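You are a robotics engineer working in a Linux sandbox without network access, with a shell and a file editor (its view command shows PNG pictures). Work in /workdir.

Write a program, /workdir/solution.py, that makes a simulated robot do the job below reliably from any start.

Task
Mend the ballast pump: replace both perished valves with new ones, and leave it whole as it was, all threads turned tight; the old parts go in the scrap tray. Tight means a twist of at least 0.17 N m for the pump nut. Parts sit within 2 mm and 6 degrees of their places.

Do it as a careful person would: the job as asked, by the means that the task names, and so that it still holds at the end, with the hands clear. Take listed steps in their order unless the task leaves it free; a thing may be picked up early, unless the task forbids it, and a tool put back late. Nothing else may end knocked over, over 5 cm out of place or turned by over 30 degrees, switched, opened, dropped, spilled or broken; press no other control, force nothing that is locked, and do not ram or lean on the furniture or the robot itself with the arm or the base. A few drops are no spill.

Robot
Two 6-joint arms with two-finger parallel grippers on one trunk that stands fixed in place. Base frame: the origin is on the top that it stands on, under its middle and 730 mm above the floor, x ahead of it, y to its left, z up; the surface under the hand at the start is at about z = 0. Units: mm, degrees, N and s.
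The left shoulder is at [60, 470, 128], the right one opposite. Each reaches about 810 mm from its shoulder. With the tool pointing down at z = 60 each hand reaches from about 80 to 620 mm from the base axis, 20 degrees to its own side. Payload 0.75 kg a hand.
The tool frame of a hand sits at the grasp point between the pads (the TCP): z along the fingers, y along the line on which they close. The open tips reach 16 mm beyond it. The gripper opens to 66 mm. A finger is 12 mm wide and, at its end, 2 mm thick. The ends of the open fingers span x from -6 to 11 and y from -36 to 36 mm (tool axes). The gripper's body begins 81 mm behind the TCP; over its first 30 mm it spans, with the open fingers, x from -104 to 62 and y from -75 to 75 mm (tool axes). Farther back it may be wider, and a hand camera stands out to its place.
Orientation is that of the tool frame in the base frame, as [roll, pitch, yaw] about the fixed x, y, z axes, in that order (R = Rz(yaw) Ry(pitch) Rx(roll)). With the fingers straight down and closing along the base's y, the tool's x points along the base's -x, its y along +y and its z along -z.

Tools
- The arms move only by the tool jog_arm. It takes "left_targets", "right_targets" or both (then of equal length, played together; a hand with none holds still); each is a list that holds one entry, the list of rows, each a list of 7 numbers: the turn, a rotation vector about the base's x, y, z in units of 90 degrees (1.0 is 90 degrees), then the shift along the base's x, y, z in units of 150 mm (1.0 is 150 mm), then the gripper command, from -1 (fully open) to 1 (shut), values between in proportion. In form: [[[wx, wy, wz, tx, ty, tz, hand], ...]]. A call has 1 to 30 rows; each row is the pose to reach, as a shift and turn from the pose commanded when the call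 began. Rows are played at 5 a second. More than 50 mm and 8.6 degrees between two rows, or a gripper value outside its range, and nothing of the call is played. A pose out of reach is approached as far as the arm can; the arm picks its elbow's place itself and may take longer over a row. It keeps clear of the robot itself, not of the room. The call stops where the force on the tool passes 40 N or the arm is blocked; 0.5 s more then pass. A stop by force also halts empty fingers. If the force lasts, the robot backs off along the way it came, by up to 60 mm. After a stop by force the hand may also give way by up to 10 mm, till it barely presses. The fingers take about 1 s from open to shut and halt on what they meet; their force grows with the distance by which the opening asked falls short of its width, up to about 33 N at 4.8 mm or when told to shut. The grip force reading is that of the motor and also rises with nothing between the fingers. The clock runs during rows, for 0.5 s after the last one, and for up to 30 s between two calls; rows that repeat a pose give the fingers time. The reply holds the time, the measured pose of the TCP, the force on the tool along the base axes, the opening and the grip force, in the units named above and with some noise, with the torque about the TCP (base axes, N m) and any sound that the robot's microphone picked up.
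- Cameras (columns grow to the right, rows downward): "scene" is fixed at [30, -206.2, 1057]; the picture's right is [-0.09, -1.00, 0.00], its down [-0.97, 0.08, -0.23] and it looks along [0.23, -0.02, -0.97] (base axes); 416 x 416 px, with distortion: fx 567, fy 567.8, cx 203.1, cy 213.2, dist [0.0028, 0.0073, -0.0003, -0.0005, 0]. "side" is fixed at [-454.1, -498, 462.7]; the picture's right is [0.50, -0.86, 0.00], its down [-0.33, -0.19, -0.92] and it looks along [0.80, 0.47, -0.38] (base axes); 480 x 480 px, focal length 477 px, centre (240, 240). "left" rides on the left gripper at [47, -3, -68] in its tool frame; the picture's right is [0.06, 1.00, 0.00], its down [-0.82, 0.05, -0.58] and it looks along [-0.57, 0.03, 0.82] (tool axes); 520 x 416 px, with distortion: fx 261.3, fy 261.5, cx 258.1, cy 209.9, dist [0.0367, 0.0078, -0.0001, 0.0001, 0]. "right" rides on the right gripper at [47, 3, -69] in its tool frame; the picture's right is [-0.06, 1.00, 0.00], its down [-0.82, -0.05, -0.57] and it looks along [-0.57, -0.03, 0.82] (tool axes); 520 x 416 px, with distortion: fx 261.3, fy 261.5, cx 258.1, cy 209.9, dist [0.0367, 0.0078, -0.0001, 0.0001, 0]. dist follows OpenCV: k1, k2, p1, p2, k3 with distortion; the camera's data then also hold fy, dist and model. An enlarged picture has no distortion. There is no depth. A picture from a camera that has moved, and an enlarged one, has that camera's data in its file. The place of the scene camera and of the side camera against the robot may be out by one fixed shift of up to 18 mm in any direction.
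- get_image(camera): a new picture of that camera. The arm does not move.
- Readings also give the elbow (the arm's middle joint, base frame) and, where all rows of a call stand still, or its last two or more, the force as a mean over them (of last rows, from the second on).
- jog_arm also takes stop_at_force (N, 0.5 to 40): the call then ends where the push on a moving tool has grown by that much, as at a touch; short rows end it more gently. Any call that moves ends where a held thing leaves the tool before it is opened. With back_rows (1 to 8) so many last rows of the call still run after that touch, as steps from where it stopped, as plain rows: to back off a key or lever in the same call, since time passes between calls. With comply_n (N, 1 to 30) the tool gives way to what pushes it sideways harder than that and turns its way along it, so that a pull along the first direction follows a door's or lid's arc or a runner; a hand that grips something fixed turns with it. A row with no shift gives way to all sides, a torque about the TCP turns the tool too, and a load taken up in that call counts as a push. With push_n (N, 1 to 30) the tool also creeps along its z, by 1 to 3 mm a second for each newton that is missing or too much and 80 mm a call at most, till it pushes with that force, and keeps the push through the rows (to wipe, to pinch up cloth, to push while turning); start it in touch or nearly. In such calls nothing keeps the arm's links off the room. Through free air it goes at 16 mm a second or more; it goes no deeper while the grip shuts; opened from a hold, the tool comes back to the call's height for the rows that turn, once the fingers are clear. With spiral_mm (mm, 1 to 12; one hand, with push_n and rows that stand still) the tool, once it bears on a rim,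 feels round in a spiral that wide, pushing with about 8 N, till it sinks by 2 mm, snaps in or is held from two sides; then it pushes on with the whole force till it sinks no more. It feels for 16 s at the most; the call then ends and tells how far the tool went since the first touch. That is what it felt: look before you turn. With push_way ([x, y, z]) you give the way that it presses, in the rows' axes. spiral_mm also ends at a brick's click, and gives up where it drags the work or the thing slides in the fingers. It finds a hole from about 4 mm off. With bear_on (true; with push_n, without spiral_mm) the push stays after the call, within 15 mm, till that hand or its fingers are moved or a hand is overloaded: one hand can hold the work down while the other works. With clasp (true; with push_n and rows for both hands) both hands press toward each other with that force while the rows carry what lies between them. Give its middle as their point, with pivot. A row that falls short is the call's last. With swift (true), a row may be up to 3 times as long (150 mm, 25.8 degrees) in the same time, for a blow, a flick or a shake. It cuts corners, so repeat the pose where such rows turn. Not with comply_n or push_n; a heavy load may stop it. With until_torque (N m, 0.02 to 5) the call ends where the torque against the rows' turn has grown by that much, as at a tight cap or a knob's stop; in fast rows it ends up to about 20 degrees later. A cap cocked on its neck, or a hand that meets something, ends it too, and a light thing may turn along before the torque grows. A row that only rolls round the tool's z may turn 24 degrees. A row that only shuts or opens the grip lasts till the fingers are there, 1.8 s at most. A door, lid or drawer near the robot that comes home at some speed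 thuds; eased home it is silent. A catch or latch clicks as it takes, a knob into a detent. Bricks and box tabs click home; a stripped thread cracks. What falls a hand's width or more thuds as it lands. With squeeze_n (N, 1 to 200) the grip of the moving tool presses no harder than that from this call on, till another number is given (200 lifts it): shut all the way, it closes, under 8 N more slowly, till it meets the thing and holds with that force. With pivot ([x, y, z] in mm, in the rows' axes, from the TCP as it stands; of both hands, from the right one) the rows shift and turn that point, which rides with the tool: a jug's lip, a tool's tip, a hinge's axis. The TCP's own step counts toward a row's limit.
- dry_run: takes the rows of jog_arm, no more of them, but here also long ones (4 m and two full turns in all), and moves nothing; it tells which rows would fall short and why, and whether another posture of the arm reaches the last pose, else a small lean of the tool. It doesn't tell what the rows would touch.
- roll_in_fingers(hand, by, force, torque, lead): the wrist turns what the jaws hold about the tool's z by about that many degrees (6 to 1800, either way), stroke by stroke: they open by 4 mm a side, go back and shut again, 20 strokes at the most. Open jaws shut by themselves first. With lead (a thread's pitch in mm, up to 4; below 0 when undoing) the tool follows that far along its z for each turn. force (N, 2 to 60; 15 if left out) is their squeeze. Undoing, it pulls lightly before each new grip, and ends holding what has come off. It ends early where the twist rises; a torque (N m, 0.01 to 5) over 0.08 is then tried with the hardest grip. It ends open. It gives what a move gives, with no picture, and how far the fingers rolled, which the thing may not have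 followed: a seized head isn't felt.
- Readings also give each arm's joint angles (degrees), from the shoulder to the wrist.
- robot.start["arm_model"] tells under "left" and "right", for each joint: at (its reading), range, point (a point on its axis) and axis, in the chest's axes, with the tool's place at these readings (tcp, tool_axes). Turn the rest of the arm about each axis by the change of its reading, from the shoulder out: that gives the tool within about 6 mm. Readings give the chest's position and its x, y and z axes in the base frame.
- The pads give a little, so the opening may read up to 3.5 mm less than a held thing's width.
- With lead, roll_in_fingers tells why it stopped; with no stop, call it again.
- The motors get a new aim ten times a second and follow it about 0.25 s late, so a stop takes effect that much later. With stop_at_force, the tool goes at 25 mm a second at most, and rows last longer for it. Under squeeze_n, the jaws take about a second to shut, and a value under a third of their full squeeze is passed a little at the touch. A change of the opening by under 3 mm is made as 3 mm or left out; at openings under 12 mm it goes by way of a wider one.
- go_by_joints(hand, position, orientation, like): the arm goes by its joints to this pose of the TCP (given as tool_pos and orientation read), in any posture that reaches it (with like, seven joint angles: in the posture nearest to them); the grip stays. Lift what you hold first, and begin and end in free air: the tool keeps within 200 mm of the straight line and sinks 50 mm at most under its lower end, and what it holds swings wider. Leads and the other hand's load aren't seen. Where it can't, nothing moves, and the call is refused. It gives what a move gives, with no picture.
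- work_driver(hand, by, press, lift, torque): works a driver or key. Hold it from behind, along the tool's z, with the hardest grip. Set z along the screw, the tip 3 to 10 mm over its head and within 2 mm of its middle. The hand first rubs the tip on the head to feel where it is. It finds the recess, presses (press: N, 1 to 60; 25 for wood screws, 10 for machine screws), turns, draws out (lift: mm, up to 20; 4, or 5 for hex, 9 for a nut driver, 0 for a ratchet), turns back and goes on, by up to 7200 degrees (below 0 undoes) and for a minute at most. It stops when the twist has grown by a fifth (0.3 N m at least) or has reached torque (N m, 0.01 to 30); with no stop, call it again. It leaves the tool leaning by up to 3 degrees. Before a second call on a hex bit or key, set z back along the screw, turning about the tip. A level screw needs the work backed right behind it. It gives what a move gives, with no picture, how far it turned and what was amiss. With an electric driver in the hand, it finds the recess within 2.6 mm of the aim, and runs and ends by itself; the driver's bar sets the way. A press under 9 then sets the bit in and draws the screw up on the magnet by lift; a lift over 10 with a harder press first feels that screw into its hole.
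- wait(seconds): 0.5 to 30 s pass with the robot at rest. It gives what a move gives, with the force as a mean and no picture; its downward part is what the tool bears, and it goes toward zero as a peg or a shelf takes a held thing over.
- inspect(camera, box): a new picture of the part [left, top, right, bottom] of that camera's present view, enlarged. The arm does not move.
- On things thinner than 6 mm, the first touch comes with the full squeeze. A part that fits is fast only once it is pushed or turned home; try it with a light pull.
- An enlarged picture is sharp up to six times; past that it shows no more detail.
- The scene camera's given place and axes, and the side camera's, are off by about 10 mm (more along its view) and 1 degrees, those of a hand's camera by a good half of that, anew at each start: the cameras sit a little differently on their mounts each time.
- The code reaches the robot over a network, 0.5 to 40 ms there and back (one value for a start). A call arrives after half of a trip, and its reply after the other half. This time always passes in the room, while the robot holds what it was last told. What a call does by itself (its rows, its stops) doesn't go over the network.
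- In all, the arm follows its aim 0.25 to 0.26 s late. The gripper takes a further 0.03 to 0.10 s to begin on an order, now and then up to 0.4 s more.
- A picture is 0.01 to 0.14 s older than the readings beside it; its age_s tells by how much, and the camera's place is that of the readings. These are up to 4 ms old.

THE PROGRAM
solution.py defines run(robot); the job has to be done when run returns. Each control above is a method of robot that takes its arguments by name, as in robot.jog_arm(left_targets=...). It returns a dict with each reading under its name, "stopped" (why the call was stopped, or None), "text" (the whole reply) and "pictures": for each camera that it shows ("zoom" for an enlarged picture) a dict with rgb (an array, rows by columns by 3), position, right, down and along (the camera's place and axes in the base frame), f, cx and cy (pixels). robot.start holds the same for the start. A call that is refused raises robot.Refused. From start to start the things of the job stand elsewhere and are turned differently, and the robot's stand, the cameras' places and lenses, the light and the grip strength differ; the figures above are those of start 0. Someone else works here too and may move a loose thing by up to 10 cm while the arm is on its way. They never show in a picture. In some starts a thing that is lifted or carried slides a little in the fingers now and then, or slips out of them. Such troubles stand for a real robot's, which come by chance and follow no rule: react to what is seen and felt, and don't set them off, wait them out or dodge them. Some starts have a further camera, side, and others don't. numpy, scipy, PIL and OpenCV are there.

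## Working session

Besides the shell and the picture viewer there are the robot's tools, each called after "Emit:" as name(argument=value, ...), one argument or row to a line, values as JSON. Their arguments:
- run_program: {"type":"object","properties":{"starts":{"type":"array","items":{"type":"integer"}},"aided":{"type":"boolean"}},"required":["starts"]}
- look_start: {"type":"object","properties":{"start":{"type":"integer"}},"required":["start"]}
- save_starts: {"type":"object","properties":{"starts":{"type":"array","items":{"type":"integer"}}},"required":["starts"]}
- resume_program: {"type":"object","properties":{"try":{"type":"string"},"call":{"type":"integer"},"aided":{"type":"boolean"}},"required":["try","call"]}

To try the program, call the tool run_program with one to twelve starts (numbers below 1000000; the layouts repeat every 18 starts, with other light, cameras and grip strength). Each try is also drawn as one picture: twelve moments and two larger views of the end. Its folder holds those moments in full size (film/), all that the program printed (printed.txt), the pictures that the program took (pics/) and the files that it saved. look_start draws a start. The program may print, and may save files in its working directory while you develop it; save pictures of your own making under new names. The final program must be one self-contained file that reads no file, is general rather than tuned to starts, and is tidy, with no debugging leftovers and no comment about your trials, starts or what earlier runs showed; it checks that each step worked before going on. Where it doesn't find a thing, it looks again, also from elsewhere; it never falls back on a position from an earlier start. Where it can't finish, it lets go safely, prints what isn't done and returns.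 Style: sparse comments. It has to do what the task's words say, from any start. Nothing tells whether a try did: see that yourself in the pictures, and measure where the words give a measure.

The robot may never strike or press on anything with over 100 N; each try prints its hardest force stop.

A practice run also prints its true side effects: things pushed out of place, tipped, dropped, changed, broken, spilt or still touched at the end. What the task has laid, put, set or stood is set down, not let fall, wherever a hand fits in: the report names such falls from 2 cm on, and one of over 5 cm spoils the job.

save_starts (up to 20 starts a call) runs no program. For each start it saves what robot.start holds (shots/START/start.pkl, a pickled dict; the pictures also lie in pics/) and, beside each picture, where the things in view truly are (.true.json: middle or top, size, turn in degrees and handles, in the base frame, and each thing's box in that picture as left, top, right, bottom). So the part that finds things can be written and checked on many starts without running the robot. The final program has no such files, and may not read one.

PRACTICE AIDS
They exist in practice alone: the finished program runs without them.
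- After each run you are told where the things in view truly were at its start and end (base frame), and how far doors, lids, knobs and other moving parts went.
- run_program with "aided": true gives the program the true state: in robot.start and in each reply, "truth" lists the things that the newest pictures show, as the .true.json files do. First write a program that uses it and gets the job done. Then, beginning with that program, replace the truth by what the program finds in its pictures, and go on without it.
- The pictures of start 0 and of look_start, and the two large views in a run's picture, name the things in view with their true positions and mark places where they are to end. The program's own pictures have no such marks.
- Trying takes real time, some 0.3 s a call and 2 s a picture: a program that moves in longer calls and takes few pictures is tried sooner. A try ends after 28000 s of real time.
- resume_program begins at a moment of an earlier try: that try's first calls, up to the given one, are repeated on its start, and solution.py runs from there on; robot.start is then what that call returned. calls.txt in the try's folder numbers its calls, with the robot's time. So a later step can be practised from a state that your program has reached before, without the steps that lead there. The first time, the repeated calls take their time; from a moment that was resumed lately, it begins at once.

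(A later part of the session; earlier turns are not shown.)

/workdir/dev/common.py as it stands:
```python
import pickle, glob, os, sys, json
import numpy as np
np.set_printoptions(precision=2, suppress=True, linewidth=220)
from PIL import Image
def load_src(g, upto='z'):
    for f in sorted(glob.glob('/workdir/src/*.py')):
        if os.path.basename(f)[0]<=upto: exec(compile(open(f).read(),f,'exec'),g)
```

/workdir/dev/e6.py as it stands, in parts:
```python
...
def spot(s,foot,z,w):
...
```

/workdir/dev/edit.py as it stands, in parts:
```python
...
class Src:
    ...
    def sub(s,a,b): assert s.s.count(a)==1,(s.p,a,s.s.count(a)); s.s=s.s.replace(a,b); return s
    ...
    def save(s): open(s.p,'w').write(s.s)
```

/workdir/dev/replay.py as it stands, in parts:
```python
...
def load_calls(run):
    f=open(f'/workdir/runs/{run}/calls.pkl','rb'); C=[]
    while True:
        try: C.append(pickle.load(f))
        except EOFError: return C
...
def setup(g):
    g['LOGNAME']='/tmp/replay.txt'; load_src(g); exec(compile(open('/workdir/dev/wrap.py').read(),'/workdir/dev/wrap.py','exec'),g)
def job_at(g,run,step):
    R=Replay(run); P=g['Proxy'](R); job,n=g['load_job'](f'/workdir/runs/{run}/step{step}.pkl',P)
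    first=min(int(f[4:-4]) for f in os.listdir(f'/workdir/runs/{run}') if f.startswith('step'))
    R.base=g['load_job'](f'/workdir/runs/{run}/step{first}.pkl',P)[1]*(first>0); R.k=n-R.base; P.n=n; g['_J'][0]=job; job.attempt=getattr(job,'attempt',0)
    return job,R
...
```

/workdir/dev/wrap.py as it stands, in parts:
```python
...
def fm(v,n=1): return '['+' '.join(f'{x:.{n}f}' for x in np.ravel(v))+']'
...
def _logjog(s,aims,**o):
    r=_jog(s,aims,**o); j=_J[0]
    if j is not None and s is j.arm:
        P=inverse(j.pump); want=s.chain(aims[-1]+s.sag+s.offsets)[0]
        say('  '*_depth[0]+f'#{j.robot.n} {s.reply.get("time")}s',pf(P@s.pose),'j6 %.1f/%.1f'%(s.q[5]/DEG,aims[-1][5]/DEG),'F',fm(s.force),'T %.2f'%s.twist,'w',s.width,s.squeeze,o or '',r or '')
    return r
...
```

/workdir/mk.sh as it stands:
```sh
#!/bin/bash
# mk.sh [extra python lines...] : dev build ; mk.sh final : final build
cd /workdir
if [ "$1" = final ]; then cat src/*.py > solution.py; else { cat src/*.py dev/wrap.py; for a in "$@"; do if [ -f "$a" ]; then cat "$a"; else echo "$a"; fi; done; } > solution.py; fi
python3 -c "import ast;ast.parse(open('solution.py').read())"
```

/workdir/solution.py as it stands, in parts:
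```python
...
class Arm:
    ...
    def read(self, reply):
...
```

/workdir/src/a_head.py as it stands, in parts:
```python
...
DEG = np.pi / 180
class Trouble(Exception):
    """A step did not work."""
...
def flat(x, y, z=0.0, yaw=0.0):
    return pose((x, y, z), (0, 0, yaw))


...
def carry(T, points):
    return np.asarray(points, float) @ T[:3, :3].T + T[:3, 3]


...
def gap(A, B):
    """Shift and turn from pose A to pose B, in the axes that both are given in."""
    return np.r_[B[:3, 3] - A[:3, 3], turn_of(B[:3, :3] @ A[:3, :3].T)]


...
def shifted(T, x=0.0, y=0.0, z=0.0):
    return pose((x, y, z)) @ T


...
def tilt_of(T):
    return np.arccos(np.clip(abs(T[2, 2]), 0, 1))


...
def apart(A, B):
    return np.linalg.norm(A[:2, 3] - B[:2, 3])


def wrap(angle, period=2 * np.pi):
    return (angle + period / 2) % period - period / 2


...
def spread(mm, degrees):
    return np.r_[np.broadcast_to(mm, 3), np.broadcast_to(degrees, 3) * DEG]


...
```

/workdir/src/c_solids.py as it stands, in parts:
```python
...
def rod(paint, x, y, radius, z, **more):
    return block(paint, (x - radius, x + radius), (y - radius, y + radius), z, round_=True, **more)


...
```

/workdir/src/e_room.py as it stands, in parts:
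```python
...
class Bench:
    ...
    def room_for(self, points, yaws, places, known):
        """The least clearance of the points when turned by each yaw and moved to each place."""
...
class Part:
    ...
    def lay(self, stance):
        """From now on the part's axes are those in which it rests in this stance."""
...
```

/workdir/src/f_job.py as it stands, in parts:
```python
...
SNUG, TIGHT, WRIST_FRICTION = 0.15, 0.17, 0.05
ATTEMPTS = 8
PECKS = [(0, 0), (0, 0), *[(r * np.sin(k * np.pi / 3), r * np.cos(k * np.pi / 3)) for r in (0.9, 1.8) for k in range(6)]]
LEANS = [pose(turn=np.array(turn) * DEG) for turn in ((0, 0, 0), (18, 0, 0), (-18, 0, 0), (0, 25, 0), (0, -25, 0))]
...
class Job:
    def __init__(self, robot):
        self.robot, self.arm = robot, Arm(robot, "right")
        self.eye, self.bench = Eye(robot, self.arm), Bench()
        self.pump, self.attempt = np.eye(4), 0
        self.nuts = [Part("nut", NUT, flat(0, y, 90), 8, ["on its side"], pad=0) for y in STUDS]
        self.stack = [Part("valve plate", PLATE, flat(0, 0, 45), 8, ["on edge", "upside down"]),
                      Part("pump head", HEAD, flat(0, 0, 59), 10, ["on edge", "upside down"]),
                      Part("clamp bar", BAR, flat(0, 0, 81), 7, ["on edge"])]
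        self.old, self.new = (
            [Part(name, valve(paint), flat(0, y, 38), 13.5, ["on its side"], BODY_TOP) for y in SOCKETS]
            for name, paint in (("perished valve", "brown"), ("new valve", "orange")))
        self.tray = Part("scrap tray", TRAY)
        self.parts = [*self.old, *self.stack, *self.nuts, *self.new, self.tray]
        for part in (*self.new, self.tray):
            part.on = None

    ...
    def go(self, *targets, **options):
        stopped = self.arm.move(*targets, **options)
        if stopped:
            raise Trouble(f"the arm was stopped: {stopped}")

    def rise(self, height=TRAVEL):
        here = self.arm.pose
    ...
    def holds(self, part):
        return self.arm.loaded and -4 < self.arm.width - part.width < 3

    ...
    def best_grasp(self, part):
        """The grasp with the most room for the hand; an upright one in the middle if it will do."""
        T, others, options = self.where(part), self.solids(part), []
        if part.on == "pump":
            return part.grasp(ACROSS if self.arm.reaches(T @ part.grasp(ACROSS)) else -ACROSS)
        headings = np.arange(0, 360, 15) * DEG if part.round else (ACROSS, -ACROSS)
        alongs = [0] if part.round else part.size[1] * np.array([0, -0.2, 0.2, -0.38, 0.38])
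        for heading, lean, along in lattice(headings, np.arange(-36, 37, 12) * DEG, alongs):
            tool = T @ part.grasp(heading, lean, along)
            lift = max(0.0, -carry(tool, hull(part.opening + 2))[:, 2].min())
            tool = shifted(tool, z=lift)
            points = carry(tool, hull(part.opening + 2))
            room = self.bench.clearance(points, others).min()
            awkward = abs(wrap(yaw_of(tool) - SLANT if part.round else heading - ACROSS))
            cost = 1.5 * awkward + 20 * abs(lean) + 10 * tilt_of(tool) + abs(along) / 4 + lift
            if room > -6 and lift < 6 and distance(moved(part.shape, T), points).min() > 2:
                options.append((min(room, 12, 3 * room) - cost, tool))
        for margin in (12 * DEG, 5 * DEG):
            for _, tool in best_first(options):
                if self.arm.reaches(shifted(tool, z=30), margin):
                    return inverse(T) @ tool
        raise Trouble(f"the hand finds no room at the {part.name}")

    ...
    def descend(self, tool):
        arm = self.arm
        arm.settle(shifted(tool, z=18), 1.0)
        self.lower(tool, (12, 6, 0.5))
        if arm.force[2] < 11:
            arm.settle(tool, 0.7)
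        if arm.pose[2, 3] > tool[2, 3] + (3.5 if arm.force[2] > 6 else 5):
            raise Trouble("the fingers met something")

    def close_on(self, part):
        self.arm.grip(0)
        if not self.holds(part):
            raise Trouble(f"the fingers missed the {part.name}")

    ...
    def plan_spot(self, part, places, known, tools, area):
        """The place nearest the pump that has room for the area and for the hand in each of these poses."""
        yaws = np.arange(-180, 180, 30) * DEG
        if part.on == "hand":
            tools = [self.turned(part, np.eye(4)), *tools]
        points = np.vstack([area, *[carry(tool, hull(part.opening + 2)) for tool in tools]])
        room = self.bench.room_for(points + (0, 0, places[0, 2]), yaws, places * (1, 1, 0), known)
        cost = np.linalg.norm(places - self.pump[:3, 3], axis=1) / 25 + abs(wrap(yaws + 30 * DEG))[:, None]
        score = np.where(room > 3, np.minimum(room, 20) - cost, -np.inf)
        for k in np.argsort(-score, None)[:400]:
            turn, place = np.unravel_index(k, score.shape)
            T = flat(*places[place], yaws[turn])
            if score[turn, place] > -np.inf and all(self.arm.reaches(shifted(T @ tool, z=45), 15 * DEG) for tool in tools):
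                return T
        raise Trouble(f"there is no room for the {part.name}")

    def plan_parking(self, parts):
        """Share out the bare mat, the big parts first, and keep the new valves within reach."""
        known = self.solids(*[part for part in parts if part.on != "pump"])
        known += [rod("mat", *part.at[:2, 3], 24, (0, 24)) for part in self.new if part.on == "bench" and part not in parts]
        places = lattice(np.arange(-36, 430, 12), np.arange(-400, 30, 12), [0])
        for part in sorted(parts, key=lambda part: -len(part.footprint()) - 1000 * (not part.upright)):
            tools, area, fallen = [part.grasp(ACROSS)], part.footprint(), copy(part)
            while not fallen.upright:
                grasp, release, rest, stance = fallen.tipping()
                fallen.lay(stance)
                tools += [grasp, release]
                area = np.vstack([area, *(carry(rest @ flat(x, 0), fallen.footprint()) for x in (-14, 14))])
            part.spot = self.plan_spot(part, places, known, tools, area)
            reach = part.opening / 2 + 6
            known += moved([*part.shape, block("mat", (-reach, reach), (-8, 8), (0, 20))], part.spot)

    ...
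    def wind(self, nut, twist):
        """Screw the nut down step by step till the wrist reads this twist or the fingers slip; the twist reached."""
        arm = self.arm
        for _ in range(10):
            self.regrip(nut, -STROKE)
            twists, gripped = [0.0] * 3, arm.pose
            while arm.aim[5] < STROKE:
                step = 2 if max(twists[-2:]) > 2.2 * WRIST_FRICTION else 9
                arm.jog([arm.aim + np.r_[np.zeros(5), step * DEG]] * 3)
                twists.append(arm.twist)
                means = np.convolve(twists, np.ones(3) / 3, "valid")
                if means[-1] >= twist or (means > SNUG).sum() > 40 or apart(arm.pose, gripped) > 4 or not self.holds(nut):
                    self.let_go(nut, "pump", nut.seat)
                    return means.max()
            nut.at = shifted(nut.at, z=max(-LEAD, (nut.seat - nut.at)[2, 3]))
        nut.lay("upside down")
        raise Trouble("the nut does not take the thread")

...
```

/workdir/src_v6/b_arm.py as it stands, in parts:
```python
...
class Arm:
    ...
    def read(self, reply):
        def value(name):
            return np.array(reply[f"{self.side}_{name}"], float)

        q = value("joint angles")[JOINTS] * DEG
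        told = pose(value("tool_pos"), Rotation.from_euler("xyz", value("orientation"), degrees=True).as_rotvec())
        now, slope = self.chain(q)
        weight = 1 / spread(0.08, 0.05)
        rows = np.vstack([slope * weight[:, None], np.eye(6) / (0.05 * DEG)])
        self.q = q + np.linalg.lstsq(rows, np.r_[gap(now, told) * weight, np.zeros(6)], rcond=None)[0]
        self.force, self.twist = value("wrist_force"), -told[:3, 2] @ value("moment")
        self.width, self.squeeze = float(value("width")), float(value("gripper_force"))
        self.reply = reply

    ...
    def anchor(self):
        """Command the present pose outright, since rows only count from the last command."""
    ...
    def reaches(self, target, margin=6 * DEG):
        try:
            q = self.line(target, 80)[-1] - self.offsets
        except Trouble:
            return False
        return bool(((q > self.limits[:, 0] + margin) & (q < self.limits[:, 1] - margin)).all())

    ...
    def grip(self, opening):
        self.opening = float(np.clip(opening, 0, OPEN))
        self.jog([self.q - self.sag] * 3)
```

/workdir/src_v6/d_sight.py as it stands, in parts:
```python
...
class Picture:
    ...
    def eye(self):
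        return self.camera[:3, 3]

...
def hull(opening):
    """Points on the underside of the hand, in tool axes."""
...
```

```bash
cd /workdir && python3 - <<'E'
import sys; sys.path.insert(0,'dev')
from replay import *
C=load_calls('032_start111')
for k in (341,342,346,348): print(k,C[k][2]['right_joint angles'],C[k][2]['right_tool_pos'],C[k][2]['right_elbow'])
print(C[342][2]['text'][:700])
C=load_calls('032_start112')
for k,c in enumerate(C):
    if 'out of reach' in c[2].get('text',''): print(k,c[2]['right_joint angles'],c[2]['right_tool_pos'],[l for l in c[2]['text'].split('\n') if 'out of reach' in l][0][:300])
E
grep -c "out of reach, appr" runs/0[23]*/log.txt | grep -v ':0'
```

```text
341 [63.0, -6.9, 0.0, 148.8, -34.3, 61.8, -41.1] [217.1, -379.4, 32.7] [71.0, -449.0, 433.0]
342 [63.0, -6.8, 0.0, 148.9, -34.3, 61.6, -41.1] [217.2, -379.0, 32.2] [71.0, -449.0, 433.0]
346 [63.0, -6.7, 0.0, 149.0, -34.4, 61.4, -41.1] [217.4, -380.1, 31.7] [71.0, -448.9, 432.8]
348 [62.9, -6.7, 0.0, 149.0, -34.4, 61.4, -41.1] [217.2, -380.2, 31.6] [71.0, -448.9, 432.8]
time: 615.0
left_tool_pos: [299.8, 469.5, 325.7]
left_orientation: [-179.9, -0.6, -179.9]
left_wrist_force: [-0.3, 0.0, -0.3]
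left_moment: [0.01, -0.02, 0.01]
left_width: 66.0
left_gripper_force: 0.0
left_joint angles: [0.1, -19.3, 0.0, 90.9, 0.1, 108.9, 0.1]
left_elbow: [17.0, 470.0, 430.9]
right_tool_pos: [217.2, -379.0, 32.2]
right_orientation: [177.6, -34.5, -52.2]
right_wrist_force: [-0.6, 0.4, 3.0]
right_moment: [-0.17, 0.03, -0.08]
right_width: 35.0
right_gripper_force: 0.0
right_joint angles: [63.0, -6.8, 0.0, 148.9, -34.3, 61.6, -41.1]
right_elbow: [71.0, -449.0, 433.0]
right hand out of reach, approached as far as the arm can: row 2 (row 2: the arm would meet the robot's body; shor
566 [98.5, 19.9, 0.0, 60.2, -4.9, 100.4, 97.9] [10.3, -20.6, 242.4] right hand out of reach, approached as far as the arm can: row 18 (row 18: the arm would meet the robot's body; short by 17.0 mm and 4.0 degrees)
567 [96.4, 20.7, 0.0, 69.0, -5.9, 94.1, 89.9] [30.5, -22.0, 190.9] right hand out of reach, approached as far as the arm can: row 6 (row 6: the arm would meet the robot's body; short by 16.0 mm and 3.0 degrees)
578 [55.4, -6.1, 0.0, 108.2, -4.9, 77.0, -175.4] [257.8, -212.9, 170.9] right hand out of reach, approached as far as the arm can: row 1 (row 1: joint 6 at its end (1 is at the shoulder); short by 9.0 mm and 7.0 degrees)
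601 [26.5, 51.9, 0.0, 15.4, -1.3, 106.1, -22.5] [574.4, -218.6, 183.9] right hand out of reach, approached as far as the arm can: row 7 (row 7: the arm is stretched; short by 5.0 mm and 2.0 degrees)
603 [26.1, 53.6, 0.0, 14.3, -1.3, 105.5, -16.3] [580.7, -220.0, 172.3] right hand out of reach, approached as far as the arm can: row 2 (row 2: the arm is stretched; short by 14.0 mm and 8.0 degrees)
runs/020_start5/log.txt:1
runs/020_start8/log.txt:3
runs/028_start13/log.txt:1
runs/032_start111/log.txt:5
runs/032_start112/log.txt:5
```

```bash
cd /workdir && python3 - <<'E'
import sys; sys.path.insert(0,'dev')
from replay import *
import glob
for run in sorted(glob.glob('runs/030*'))+sorted(glob.glob('runs/032*')):
    C=load_calls(run.split('/')[1]); Q=np.array([c[2]['right_joint angles']+c[2]['right_tool_pos'] for c in C if 'right_joint angles' in c[2]])
    k=Q[:,3].argmax(); print(run[5:],Q[k],'| min/max j5',Q[:,5].min(),Q[:,5].max())
E
grep -h "out of reach, appr" runs/02*/log.txt | cut -c1-200
```

```text
030_start108 [  81.6  -13.4    0.   147.    -2.5   49.2  -35.9   95.3 -276.7   27.5] | min/max j5 49.1 113.8
030_start109 [  46.1  -10.5    0.   143.7   -0.9   44.9   74.8  220.6 -306.5   28.9] | min/max j5 43.3 114.1
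030_start110 [  64.5   -7.7    0.   143.8   -1.4   41.     8.5  165.  -257.4   17.9] | min/max j5 41.0 114.9
030_start111 [  95.4   -9.6    0.   146.2   -1.4   42.7   89.5   42.7 -253.3   16.3] | min/max j5 42.1 113.6
030_start112 [  71.4   -7.2    0.   143.4   -5.1   44.2   12.5  144.6 -257.8   16.9] | min/max j5 44.2 113.9
030_start115 [  48.5   -8.     0.   142.1   -1.    45.8  -13.1  216.3 -297.1   24.7] | min/max j5 45.7 113.6
030_start117 [  84.   -10.5    0.   146.2   -3.2   44.4   23.1   90.6 -258.2   19.8] | min/max j5 43.1 122.3
030_start120 [  75.9    3.2    0.   129.8   -0.5   46.    17.3  134.  -180.    20.1] | min/max j5 45.7 114.1
030_start123 [  56.8  -15.7    0.   149.7    1.6   45.2   -4.2  163.  -305.    24.9] | min/max j5 43.2 117.2
030_start125 [  54.    -0.5    0.   135.6    0.5   44.8   -4.8  217.4 -251.8   16.2] | min/max j5 44.7 114.5
030_start13 [  68.4   -7.8    0.   143.2   -2.2   45.1   11.1  148.7 -260.5   20.2] | min/max j5 45.0 115.4
030_start96 [  50.8   -4.     0.   135.9    1.8   49.4  -70.6  218.8 -267.5   31.6] | min/max j5 49.2 112.7
032_start108 [  81.9  -13.4    0.   147.    -2.8   48.9  -35.5   95.1 -276.    27.3] | min/max j5 46.9 116.9
032_start109 [  64.3   -4.4    0.   139.    -1.1   43.6  -86.6  173.4 -240.1   21.5] | min/max j5 43.5 114.0
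032_start110 [  51.7  -13.5    0.   149.4   -1.2   41.5   85.6  189.9 -310.2   19. ] | min/max j5 41.0 113.7
032_start111 [  29.9  -17.1    0.   153.2   -3.8   43.4  -94.2  219.4 -388.8   16.7] | min/max j5 42.8 114.0
032_start112 [  43.5  -39.9    0.   159.5   74.5   49.7  -83.4  108.6 -221.3  149.3] | min/max j5 45.2 114.5
032_start115 [  25.6  -16.1    0.   145.3   77.5   64.2  -99.2  209.2 -204.2  158.1] | min/max j5 6.9 113.6
032_start117 [ 100.6   -3.9    0.   153.3  -66.6   66.2  145.6  193.3 -271.8   67.1] | min/max j5 38.8 122.3
032_start120 [  76.     3.4    0.   129.8   -0.2   46.2   17.3  132.8 -181.    19.1] | min/max j5 46.2 114.6
032_start123 [ 102.8  -21.3    0.   166.7  -90.8   27.2  128.2  100.5 -236.5   36.6] | min/max j5 23.7 117.1
032_start125 [  58.3   -1.8    0.   136.1    0.4   45.4    1.8  198.9 -243.3   20.4] | min/max j5 45.3 114.4
032_start13 [  -8.6   -0.3    0.   144.9   56.5   37.9   65.2  340.4 -409.    16.2] | min/max j5 37.9 116.8
032_start96 [  -1.8  -26.2    0.   137.4   43.3   55.5  -40.9  326.  -365.3  162. ] | min/max j5 48.6 113.1
   !! right hand out of reach, approached as far as the arm can: row 13 (row 13: the arm is stretched; short by 4.0 mm and 0.0 degrees)
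   !! right hand out of reach, approached as far as the arm can: row 4 (row 4: the arm is stretched; short by 10.0 mm and 0.0 degrees)
   !! right hand out of reach, approached as far as the arm can: row 4 (row 4: the arm is stretched; short by 4.0 mm and 0.0 degrees)
   !! right hand out of reach, approached as far as the arm can: row 4 (row 4: the arm is stretched; short by 3.0 mm and 0.0 degrees)
   !! right hand out of reach, approached as far as the arm can: row 1 (row 1: joint 5 at its end (1 is at the shoulder); short by 7.0 mm and 1.0 degrees)
```

```bash
cd /workdir && cp -r src src_v7 && cat dev/edit.py && python3 - <<'E'
import sys; sys.path.insert(0,'dev')
from edit import *
s=Src('src/b_arm.py')
s.sub('''        if stopped:
            self.anchor()
        return stopped
''','''        if stopped or "out of reach" in self.reply["text"]:
            self.anchor()
        return stopped
''').save()
s=Src('src/f_job.py')
s.sub('''        self.pump, self.attempt = np.eye(4), 0
''','''        self.pump, self.attempt = np.eye(4), 0
        self.failed_grasps = []
''')
s.sub('''            cost = 1.5 * awkward + 20 * abs(lean) + 10 * tilt_of(tool) + abs(along) / 4 + lift
''','''            cost = 1.5 * awkward + 20 * abs(lean) + 10 * tilt_of(tool) + abs(along) / 4 + lift
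            cost += 15 * sum(np.linalg.norm(gap(tool, old) / spread(12, 20)) < 1 for old in self.failed_grasps)
''')
s.sub("options.append((min(room, 12, 3 * room) - cost, tool))","options.append((min(room, 12, 3 * room - 8) - cost, tool))")
s.sub('''            raise Trouble("the fingers met something")

    def close_on(self, part):
        self.arm.grip(0)
        if not self.holds(part):
''','''            self.failed_grasps.append(tool)
            raise Trouble("the fingers met something")

    def close_on(self, part):
        self.arm.grip(0)
        if not self.holds(part):
            self.failed_grasps.append(self.arm.pose)
''')
s.sub('''        cost = np.linalg.norm(places - self.pump[:3, 3], axis=1) / 25 + abs(wrap(yaws + 30 * DEG))[:, None]
''','''        cost = np.linalg.norm(places - self.pump[:3, 3], axis=1) / 25 + abs(wrap(yaws + 30 * DEG))[:, None]
        cost += sum(5 * (np.linalg.norm(places - old[:3, 3], axis=1) < 60) for old in self.failed_grasps)
''')
s.save()
E
cat > dev/room.py <<'E'
import sys; sys.path.insert(0,'/workdir/dev')
from replay import *
g=globals(); setup(g)
for run in sys.argv[1:]:
    out=[]
    for step in (5,6,10):
      for k in (0,1):
        try: job,R=job_at(g,run,step)
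        except FileNotFoundError: continue
        job.failed_grasps=[]; part=job.stack[k]
        if part.on!='bench': continue
        part.stances=['upright','on edge','upside down']; part.lay('upside down'); t=time.process_time()
        try: job.plan_parking([part]); r=fm(part.spot[:2,3],0)
        except Trouble as e: r='NONE'
        out.append(f'{step}/{k} {r} {time.process_time()-t:.0f}s')
    print(run,' | '.join(out),flush=True)
E
(timeout 500 python3 dev/room.py 032_start111 032_start112 030_start108 030_start109 030_start110 030_start111 > /tmp/r1.txt &  timeout 500 python3 dev/room.py  030_start112 030_start115 030_start117 030_start120 030_start123 030_start125 > /tmp/r2.txt; wait); cat /tmp/r1.txt /tmp/r2.txt
```

```text
import re
class Src:
    def __init__(s,p): s.p='/workdir/'+p; s.s=open(s.p).read()
    def sub(s,a,b): assert s.s.count(a)==1,(s.p,a,s.s.count(a)); s.s=s.s.replace(a,b); return s
    def fn(s,name,new):
        ind='    ' if f'\n    def {name}(' in s.s else ''
        a=s.s.index(f'\n{ind}def {name}(')+1
        m=re.search(r'\n\n(    def |    # |    @|\n\S)' if ind else r'\n\n\n',s.s[a:]); b=a+m.start() if m else len(s.s)-1
        s.s=s.s[:a]+new.strip('\n')+s.s[b:] if new else s.s[:a]+s.s[b+(2 if ind else 3):]; return s
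    def save(s): open(s.p,'w').write(s.s)
032_start111 5/1 [144 -196] 7s | 6/0 NONE 6s | 6/1 NONE 8s
032_start112 5/1 [108 -208] 6s | 6/0 NONE 7s | 6/1 [108 -208] 7s
030_start108 5/1 [204 -232] 7s | 6/0 [300 -316] 7s | 6/1 [204 -232] 7s | 10/0 [300 -316] 6s | 10/1 [192 -196] 7s
030_start109 5/1 [360 -364] 8s | 6/0 [360 -328] 7s | 6/1 [360 -376] 7s | 10/0 [360 -328] 7s | 10/1 [360 -376] 7s
030_start110 5/1 [120 -148] 8s | 6/0 [120 -148] 7s | 6/1 [300 -400] 7s | 10/0 [120 -148] 7s | 10/1 [300 -400] 7s
030_start111 5/1 [132 -196] 7s | 6/0 NONE 7s | 6/1 NONE 8s | 10/0 [156 -280] 7s | 10/1 [108 -184] 7s
030_start112 5/1 [324 -400] 7s | 6/0 NONE 6s | 6/1 [324 -400] 7s | 10/0 [324 -388] 6s | 10/1 [324 -388] 7s
030_start115 5/1 [192 -184] 7s | 6/0 [204 -196] 7s | 6/1 [312 -352] 7s | 10/0 [240 -292] 7s | 10/1 [228 -304] 7s
030_start117 5/1 [276 -364] 7s | 6/0 [276 -376] 7s | 6/1 [204 -280] 8s | 10/0 [276 -376] 7s | 10/1 [204 -280] 7s
030_start120 5/1 [132 -256] 7s | 6/0 [144 -304] 7s | 6/1 [132 -256] 7s | 10/0 [144 -304] 8s | 10/1 [216 -160] 7s
030_start123 5/1 [120 -232] 7s | 6/0 [120 -232] 7s | 6/1 [240 -400] 8s | 10/0 [108 -208] 6s | 10/1 [240 -400] 8s
030_start125 5/1 [252 -376] 7s | 6/0 [240 -376] 7s | 6/1 [252 -376] 7s | 10/0 [240 -376] 6s | 10/1 [264 -376] 7s
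```

```bash
cd /workdir && cat > /tmp/t.py <<'E'
import sys; sys.path.insert(0,'/workdir/dev')
from replay import *
g=globals(); setup(g)
def plan(self, part, places, known, tools, area):
    for stepd in (30,15):
        yaws = np.arange(-180, 180, stepd) * DEG
        points = np.vstack([area, *[carry(tool, hull(part.opening + 2)) for tool in tools]])
        room = self.bench.room_for(points + (0, 0, places[0, 2]), yaws, places * (1, 1, 0), known)
        idx=np.argwhere(room>0); print(' step',stepd,'max room %.1f'%room.max(),(room>3).sum(),len(idx),end='')
        for m in (15,7):
            ok=[room[t,p] for t,p in idx[:250] if all(self.arm.reaches(shifted(flat(*places[p], yaws[t]) @ tool, z=45), m * DEG) for tool in tools)]
            print(' | margin',m,len(ok),max(ok,default=None),end='')
        print()
    return np.eye(4)
Job.plan_spot=plan
for run,k in (('032_start111',0),('032_start111',1),('032_start112',0),('030_start111',0),('030_start112',0)):
    job,R=job_at(g,run,6); job.failed_grasps=[]; part=job.stack[k]; part.lay('upside down'); print(run,k); job.plan_parking([part])
E
timeout 560 python3 /tmp/t.py
```

```text
032_start111 0
 step 30 max room 2.9 0 22 | margin 15 18 2.2785426415435754 | margin 7 20 2.2785426415435754
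 step 15 max room 4.9 1 44 | margin 15 39 4.902371086988126 | margin 7 41 4.902371086988126
032_start111 1
 step 30 max room 7.5 10 31 | margin 15 3 2.2712842531054136 | margin 7 7 7.511037858391905
 step 15 max room 8.9 29 68 | margin 15 9 8.876129040648012 | margin 7 15 8.876129040648012
032_start112 0
 step 30 max room 5.7 1 26 | margin 15 23 2.1018453221672075 | margin 7 26 5.687523306528563
 step 15 max room 6.7 5 53 | margin 15 49 6.6919999599456785 | margin 7 52 6.6919999599456785
030_start111 0
 step 30 max room 2.8 0 23 | margin 15 19 2.4148666024086287 | margin 7 21 2.4148666024086287
 step 15 max room 4.7 1 45 | margin 15 40 4.728246718904813 | margin 7 42 4.728246718904813
030_start112 0
 step 30 max room 5.6 1 19 | margin 15 15 2.0 | margin 7 17 5.608997970235514
 step 15 max room 5.6 4 45 | margin 15 40 5.180000066757202 | margin 7 42 5.608997970235514
```

```bash
cd /workdir && python3 - <<'E'
import sys; sys.path.insert(0,'dev')
from edit import *
s=Src('src/f_job.py')
s.sub("        yaws = np.arange(-180, 180, 30) * DEG\n","        yaws = np.arange(-180, 180, 15 if self.attempt else 30) * DEG\n").save()
E
./mk.sh final && awk 'length>120{print FILENAME":"FNR": "length}' src/*.py; python3 - <<'E'
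import ast,re,collections
src=open('/workdir/solution.py').read(); t=ast.parse(src)
words=collections.Counter(re.findall(r'[A-Za-z_]\w*',src))
defs=[n.name for n in ast.walk(t) if isinstance(n,(ast.FunctionDef,ast.ClassDef))]
names=[n.id for n in ast.walk(t) if isinstance(n,ast.Name) and isinstance(n.ctx,ast.Store)]
attrs=collections.Counter((n.attr,type(n.ctx).__name__) for n in ast.walk(t) if isinstance(n,ast.Attribute))
print('unused defs',[d for d in defs if words[d]<2])
print('unused names',[d for d in set(names) if words[d]<2])
print('attrs never read',[a for (a,c) in attrs if c=='Store' and (a,'Load') not in attrs])
for f in ast.walk(t):
    if isinstance(f,ast.FunctionDef):
        st={n.id for n in ast.walk(f) if isinstance(n,ast.Name) and isinstance(n.ctx,ast.Store)}|{a.arg for a in f.args.args}
        ld={n.id for n in ast.walk(f) if isinstance(n,ast.Name) and isinstance(n.ctx,ast.Load)}
        u=st-ld-{'_','self'}
        if u: print('unused local',f.name,u)
E
```

```text
src/f_job.py:12: 121
src/f_job.py:386: 123
src/f_job.py:393: 124
src/f_job.py:608: 122
unused defs ['run']
unused names []
attrs never read ['squeeze']
```

```bash
cd /workdir && python3 - <<'E'
import sys; sys.path.insert(0,'dev')
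from edit import *
s=Src('src/b_arm.py')
s.sub('self.width, self.squeeze = float(value("width")), float(value("gripper_force"))\n        self.reply = reply','self.width, self.reply = float(value("width")), reply').save()
s=Src('src/f_job.py')
s.sub('PECKS = [(0, 0), (0, 0), *[(r * np.sin(k * np.pi / 3), r * np.cos(k * np.pi / 3)) for r in (0.9, 1.8) for k in range(6)]]',
      'PECKS = [(0, 0)] * 2 + [(r * np.sin(a), r * np.cos(a)) for r in (0.9, 1.8) for a in np.arange(6) * 60 * DEG]')
s.sub('''            if score[turn, place] > -np.inf and all(self.arm.reaches(shifted(T @ tool, z=45), 15 * DEG) for tool in tools):
                return T
''','''            if score[turn, place] == -np.inf:
                break
            if all(self.arm.reaches(shifted(T @ tool, z=45), 15 * DEG) for tool in tools):
                return T
''')
s.sub('''        known += [rod("mat", *part.at[:2, 3], 24, (0, 24)) for part in self.new if part.on == "bench" and part not in parts]
''','''        known += [rod("mat", *part.at[:2, 3], 24, (0, 24))
                  for part in self.new if part.on == "bench" and part not in parts]
''')
s.sub('''                if means[-1] >= twist or (means > SNUG).sum() > 40 or apart(arm.pose, gripped) > 4 or not self.holds(nut):
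''','''                slipping = (means > SNUG).sum() > 40 or apart(arm.pose, gripped) > 4 or not self.holds(nut)
                if means[-1] >= twist or slipping:
''')
s.save()
s=Src('dev/wrap.py'); s.sub("s.width,s.squeeze,o","s.width,o").save()
E
./mk.sh final && awk 'length>120{print FILENAME":"FNR": "length}' src/*.py; cat dev/smoke.py | head -30; sed -i 's/job.attempt=getattr(job,.attempt.,0)/job.attempt=getattr(job,"attempt",0); job.failed_grasps=getattr(job,"failed_grasps",[])/' dev/replay.py; timeout 500 python3 dev/smoke.py 032_start125 0 1 6 8 13 15
```

```text
"""python3 dev/smoke.py RUN step... : run steps on logged replies with a perfect arm, to catch plain errors"""
import sys; sys.path.insert(0,'/workdir/dev')
from replay import *
g=globals(); setup(g)
for step in map(int,sys.argv[2:]):
    job,R=job_at(g,sys.argv[1],step)
    text,fn,args=list(job.steps())[step]
    try: fn(*args); print(step,'ok')
    except (Done,Trouble) as e: print(step,'END',e)
0 ok
1 ok
6 END the perished valve does not come down
8 ok
13 ok
15 ok
```

```bash
cd /workdir && rm -rf slots && ./mk.sh final && cp solution.py old/final_a.py && wc solution.py
```

```text
 1722  9862 81538 solution.py
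```

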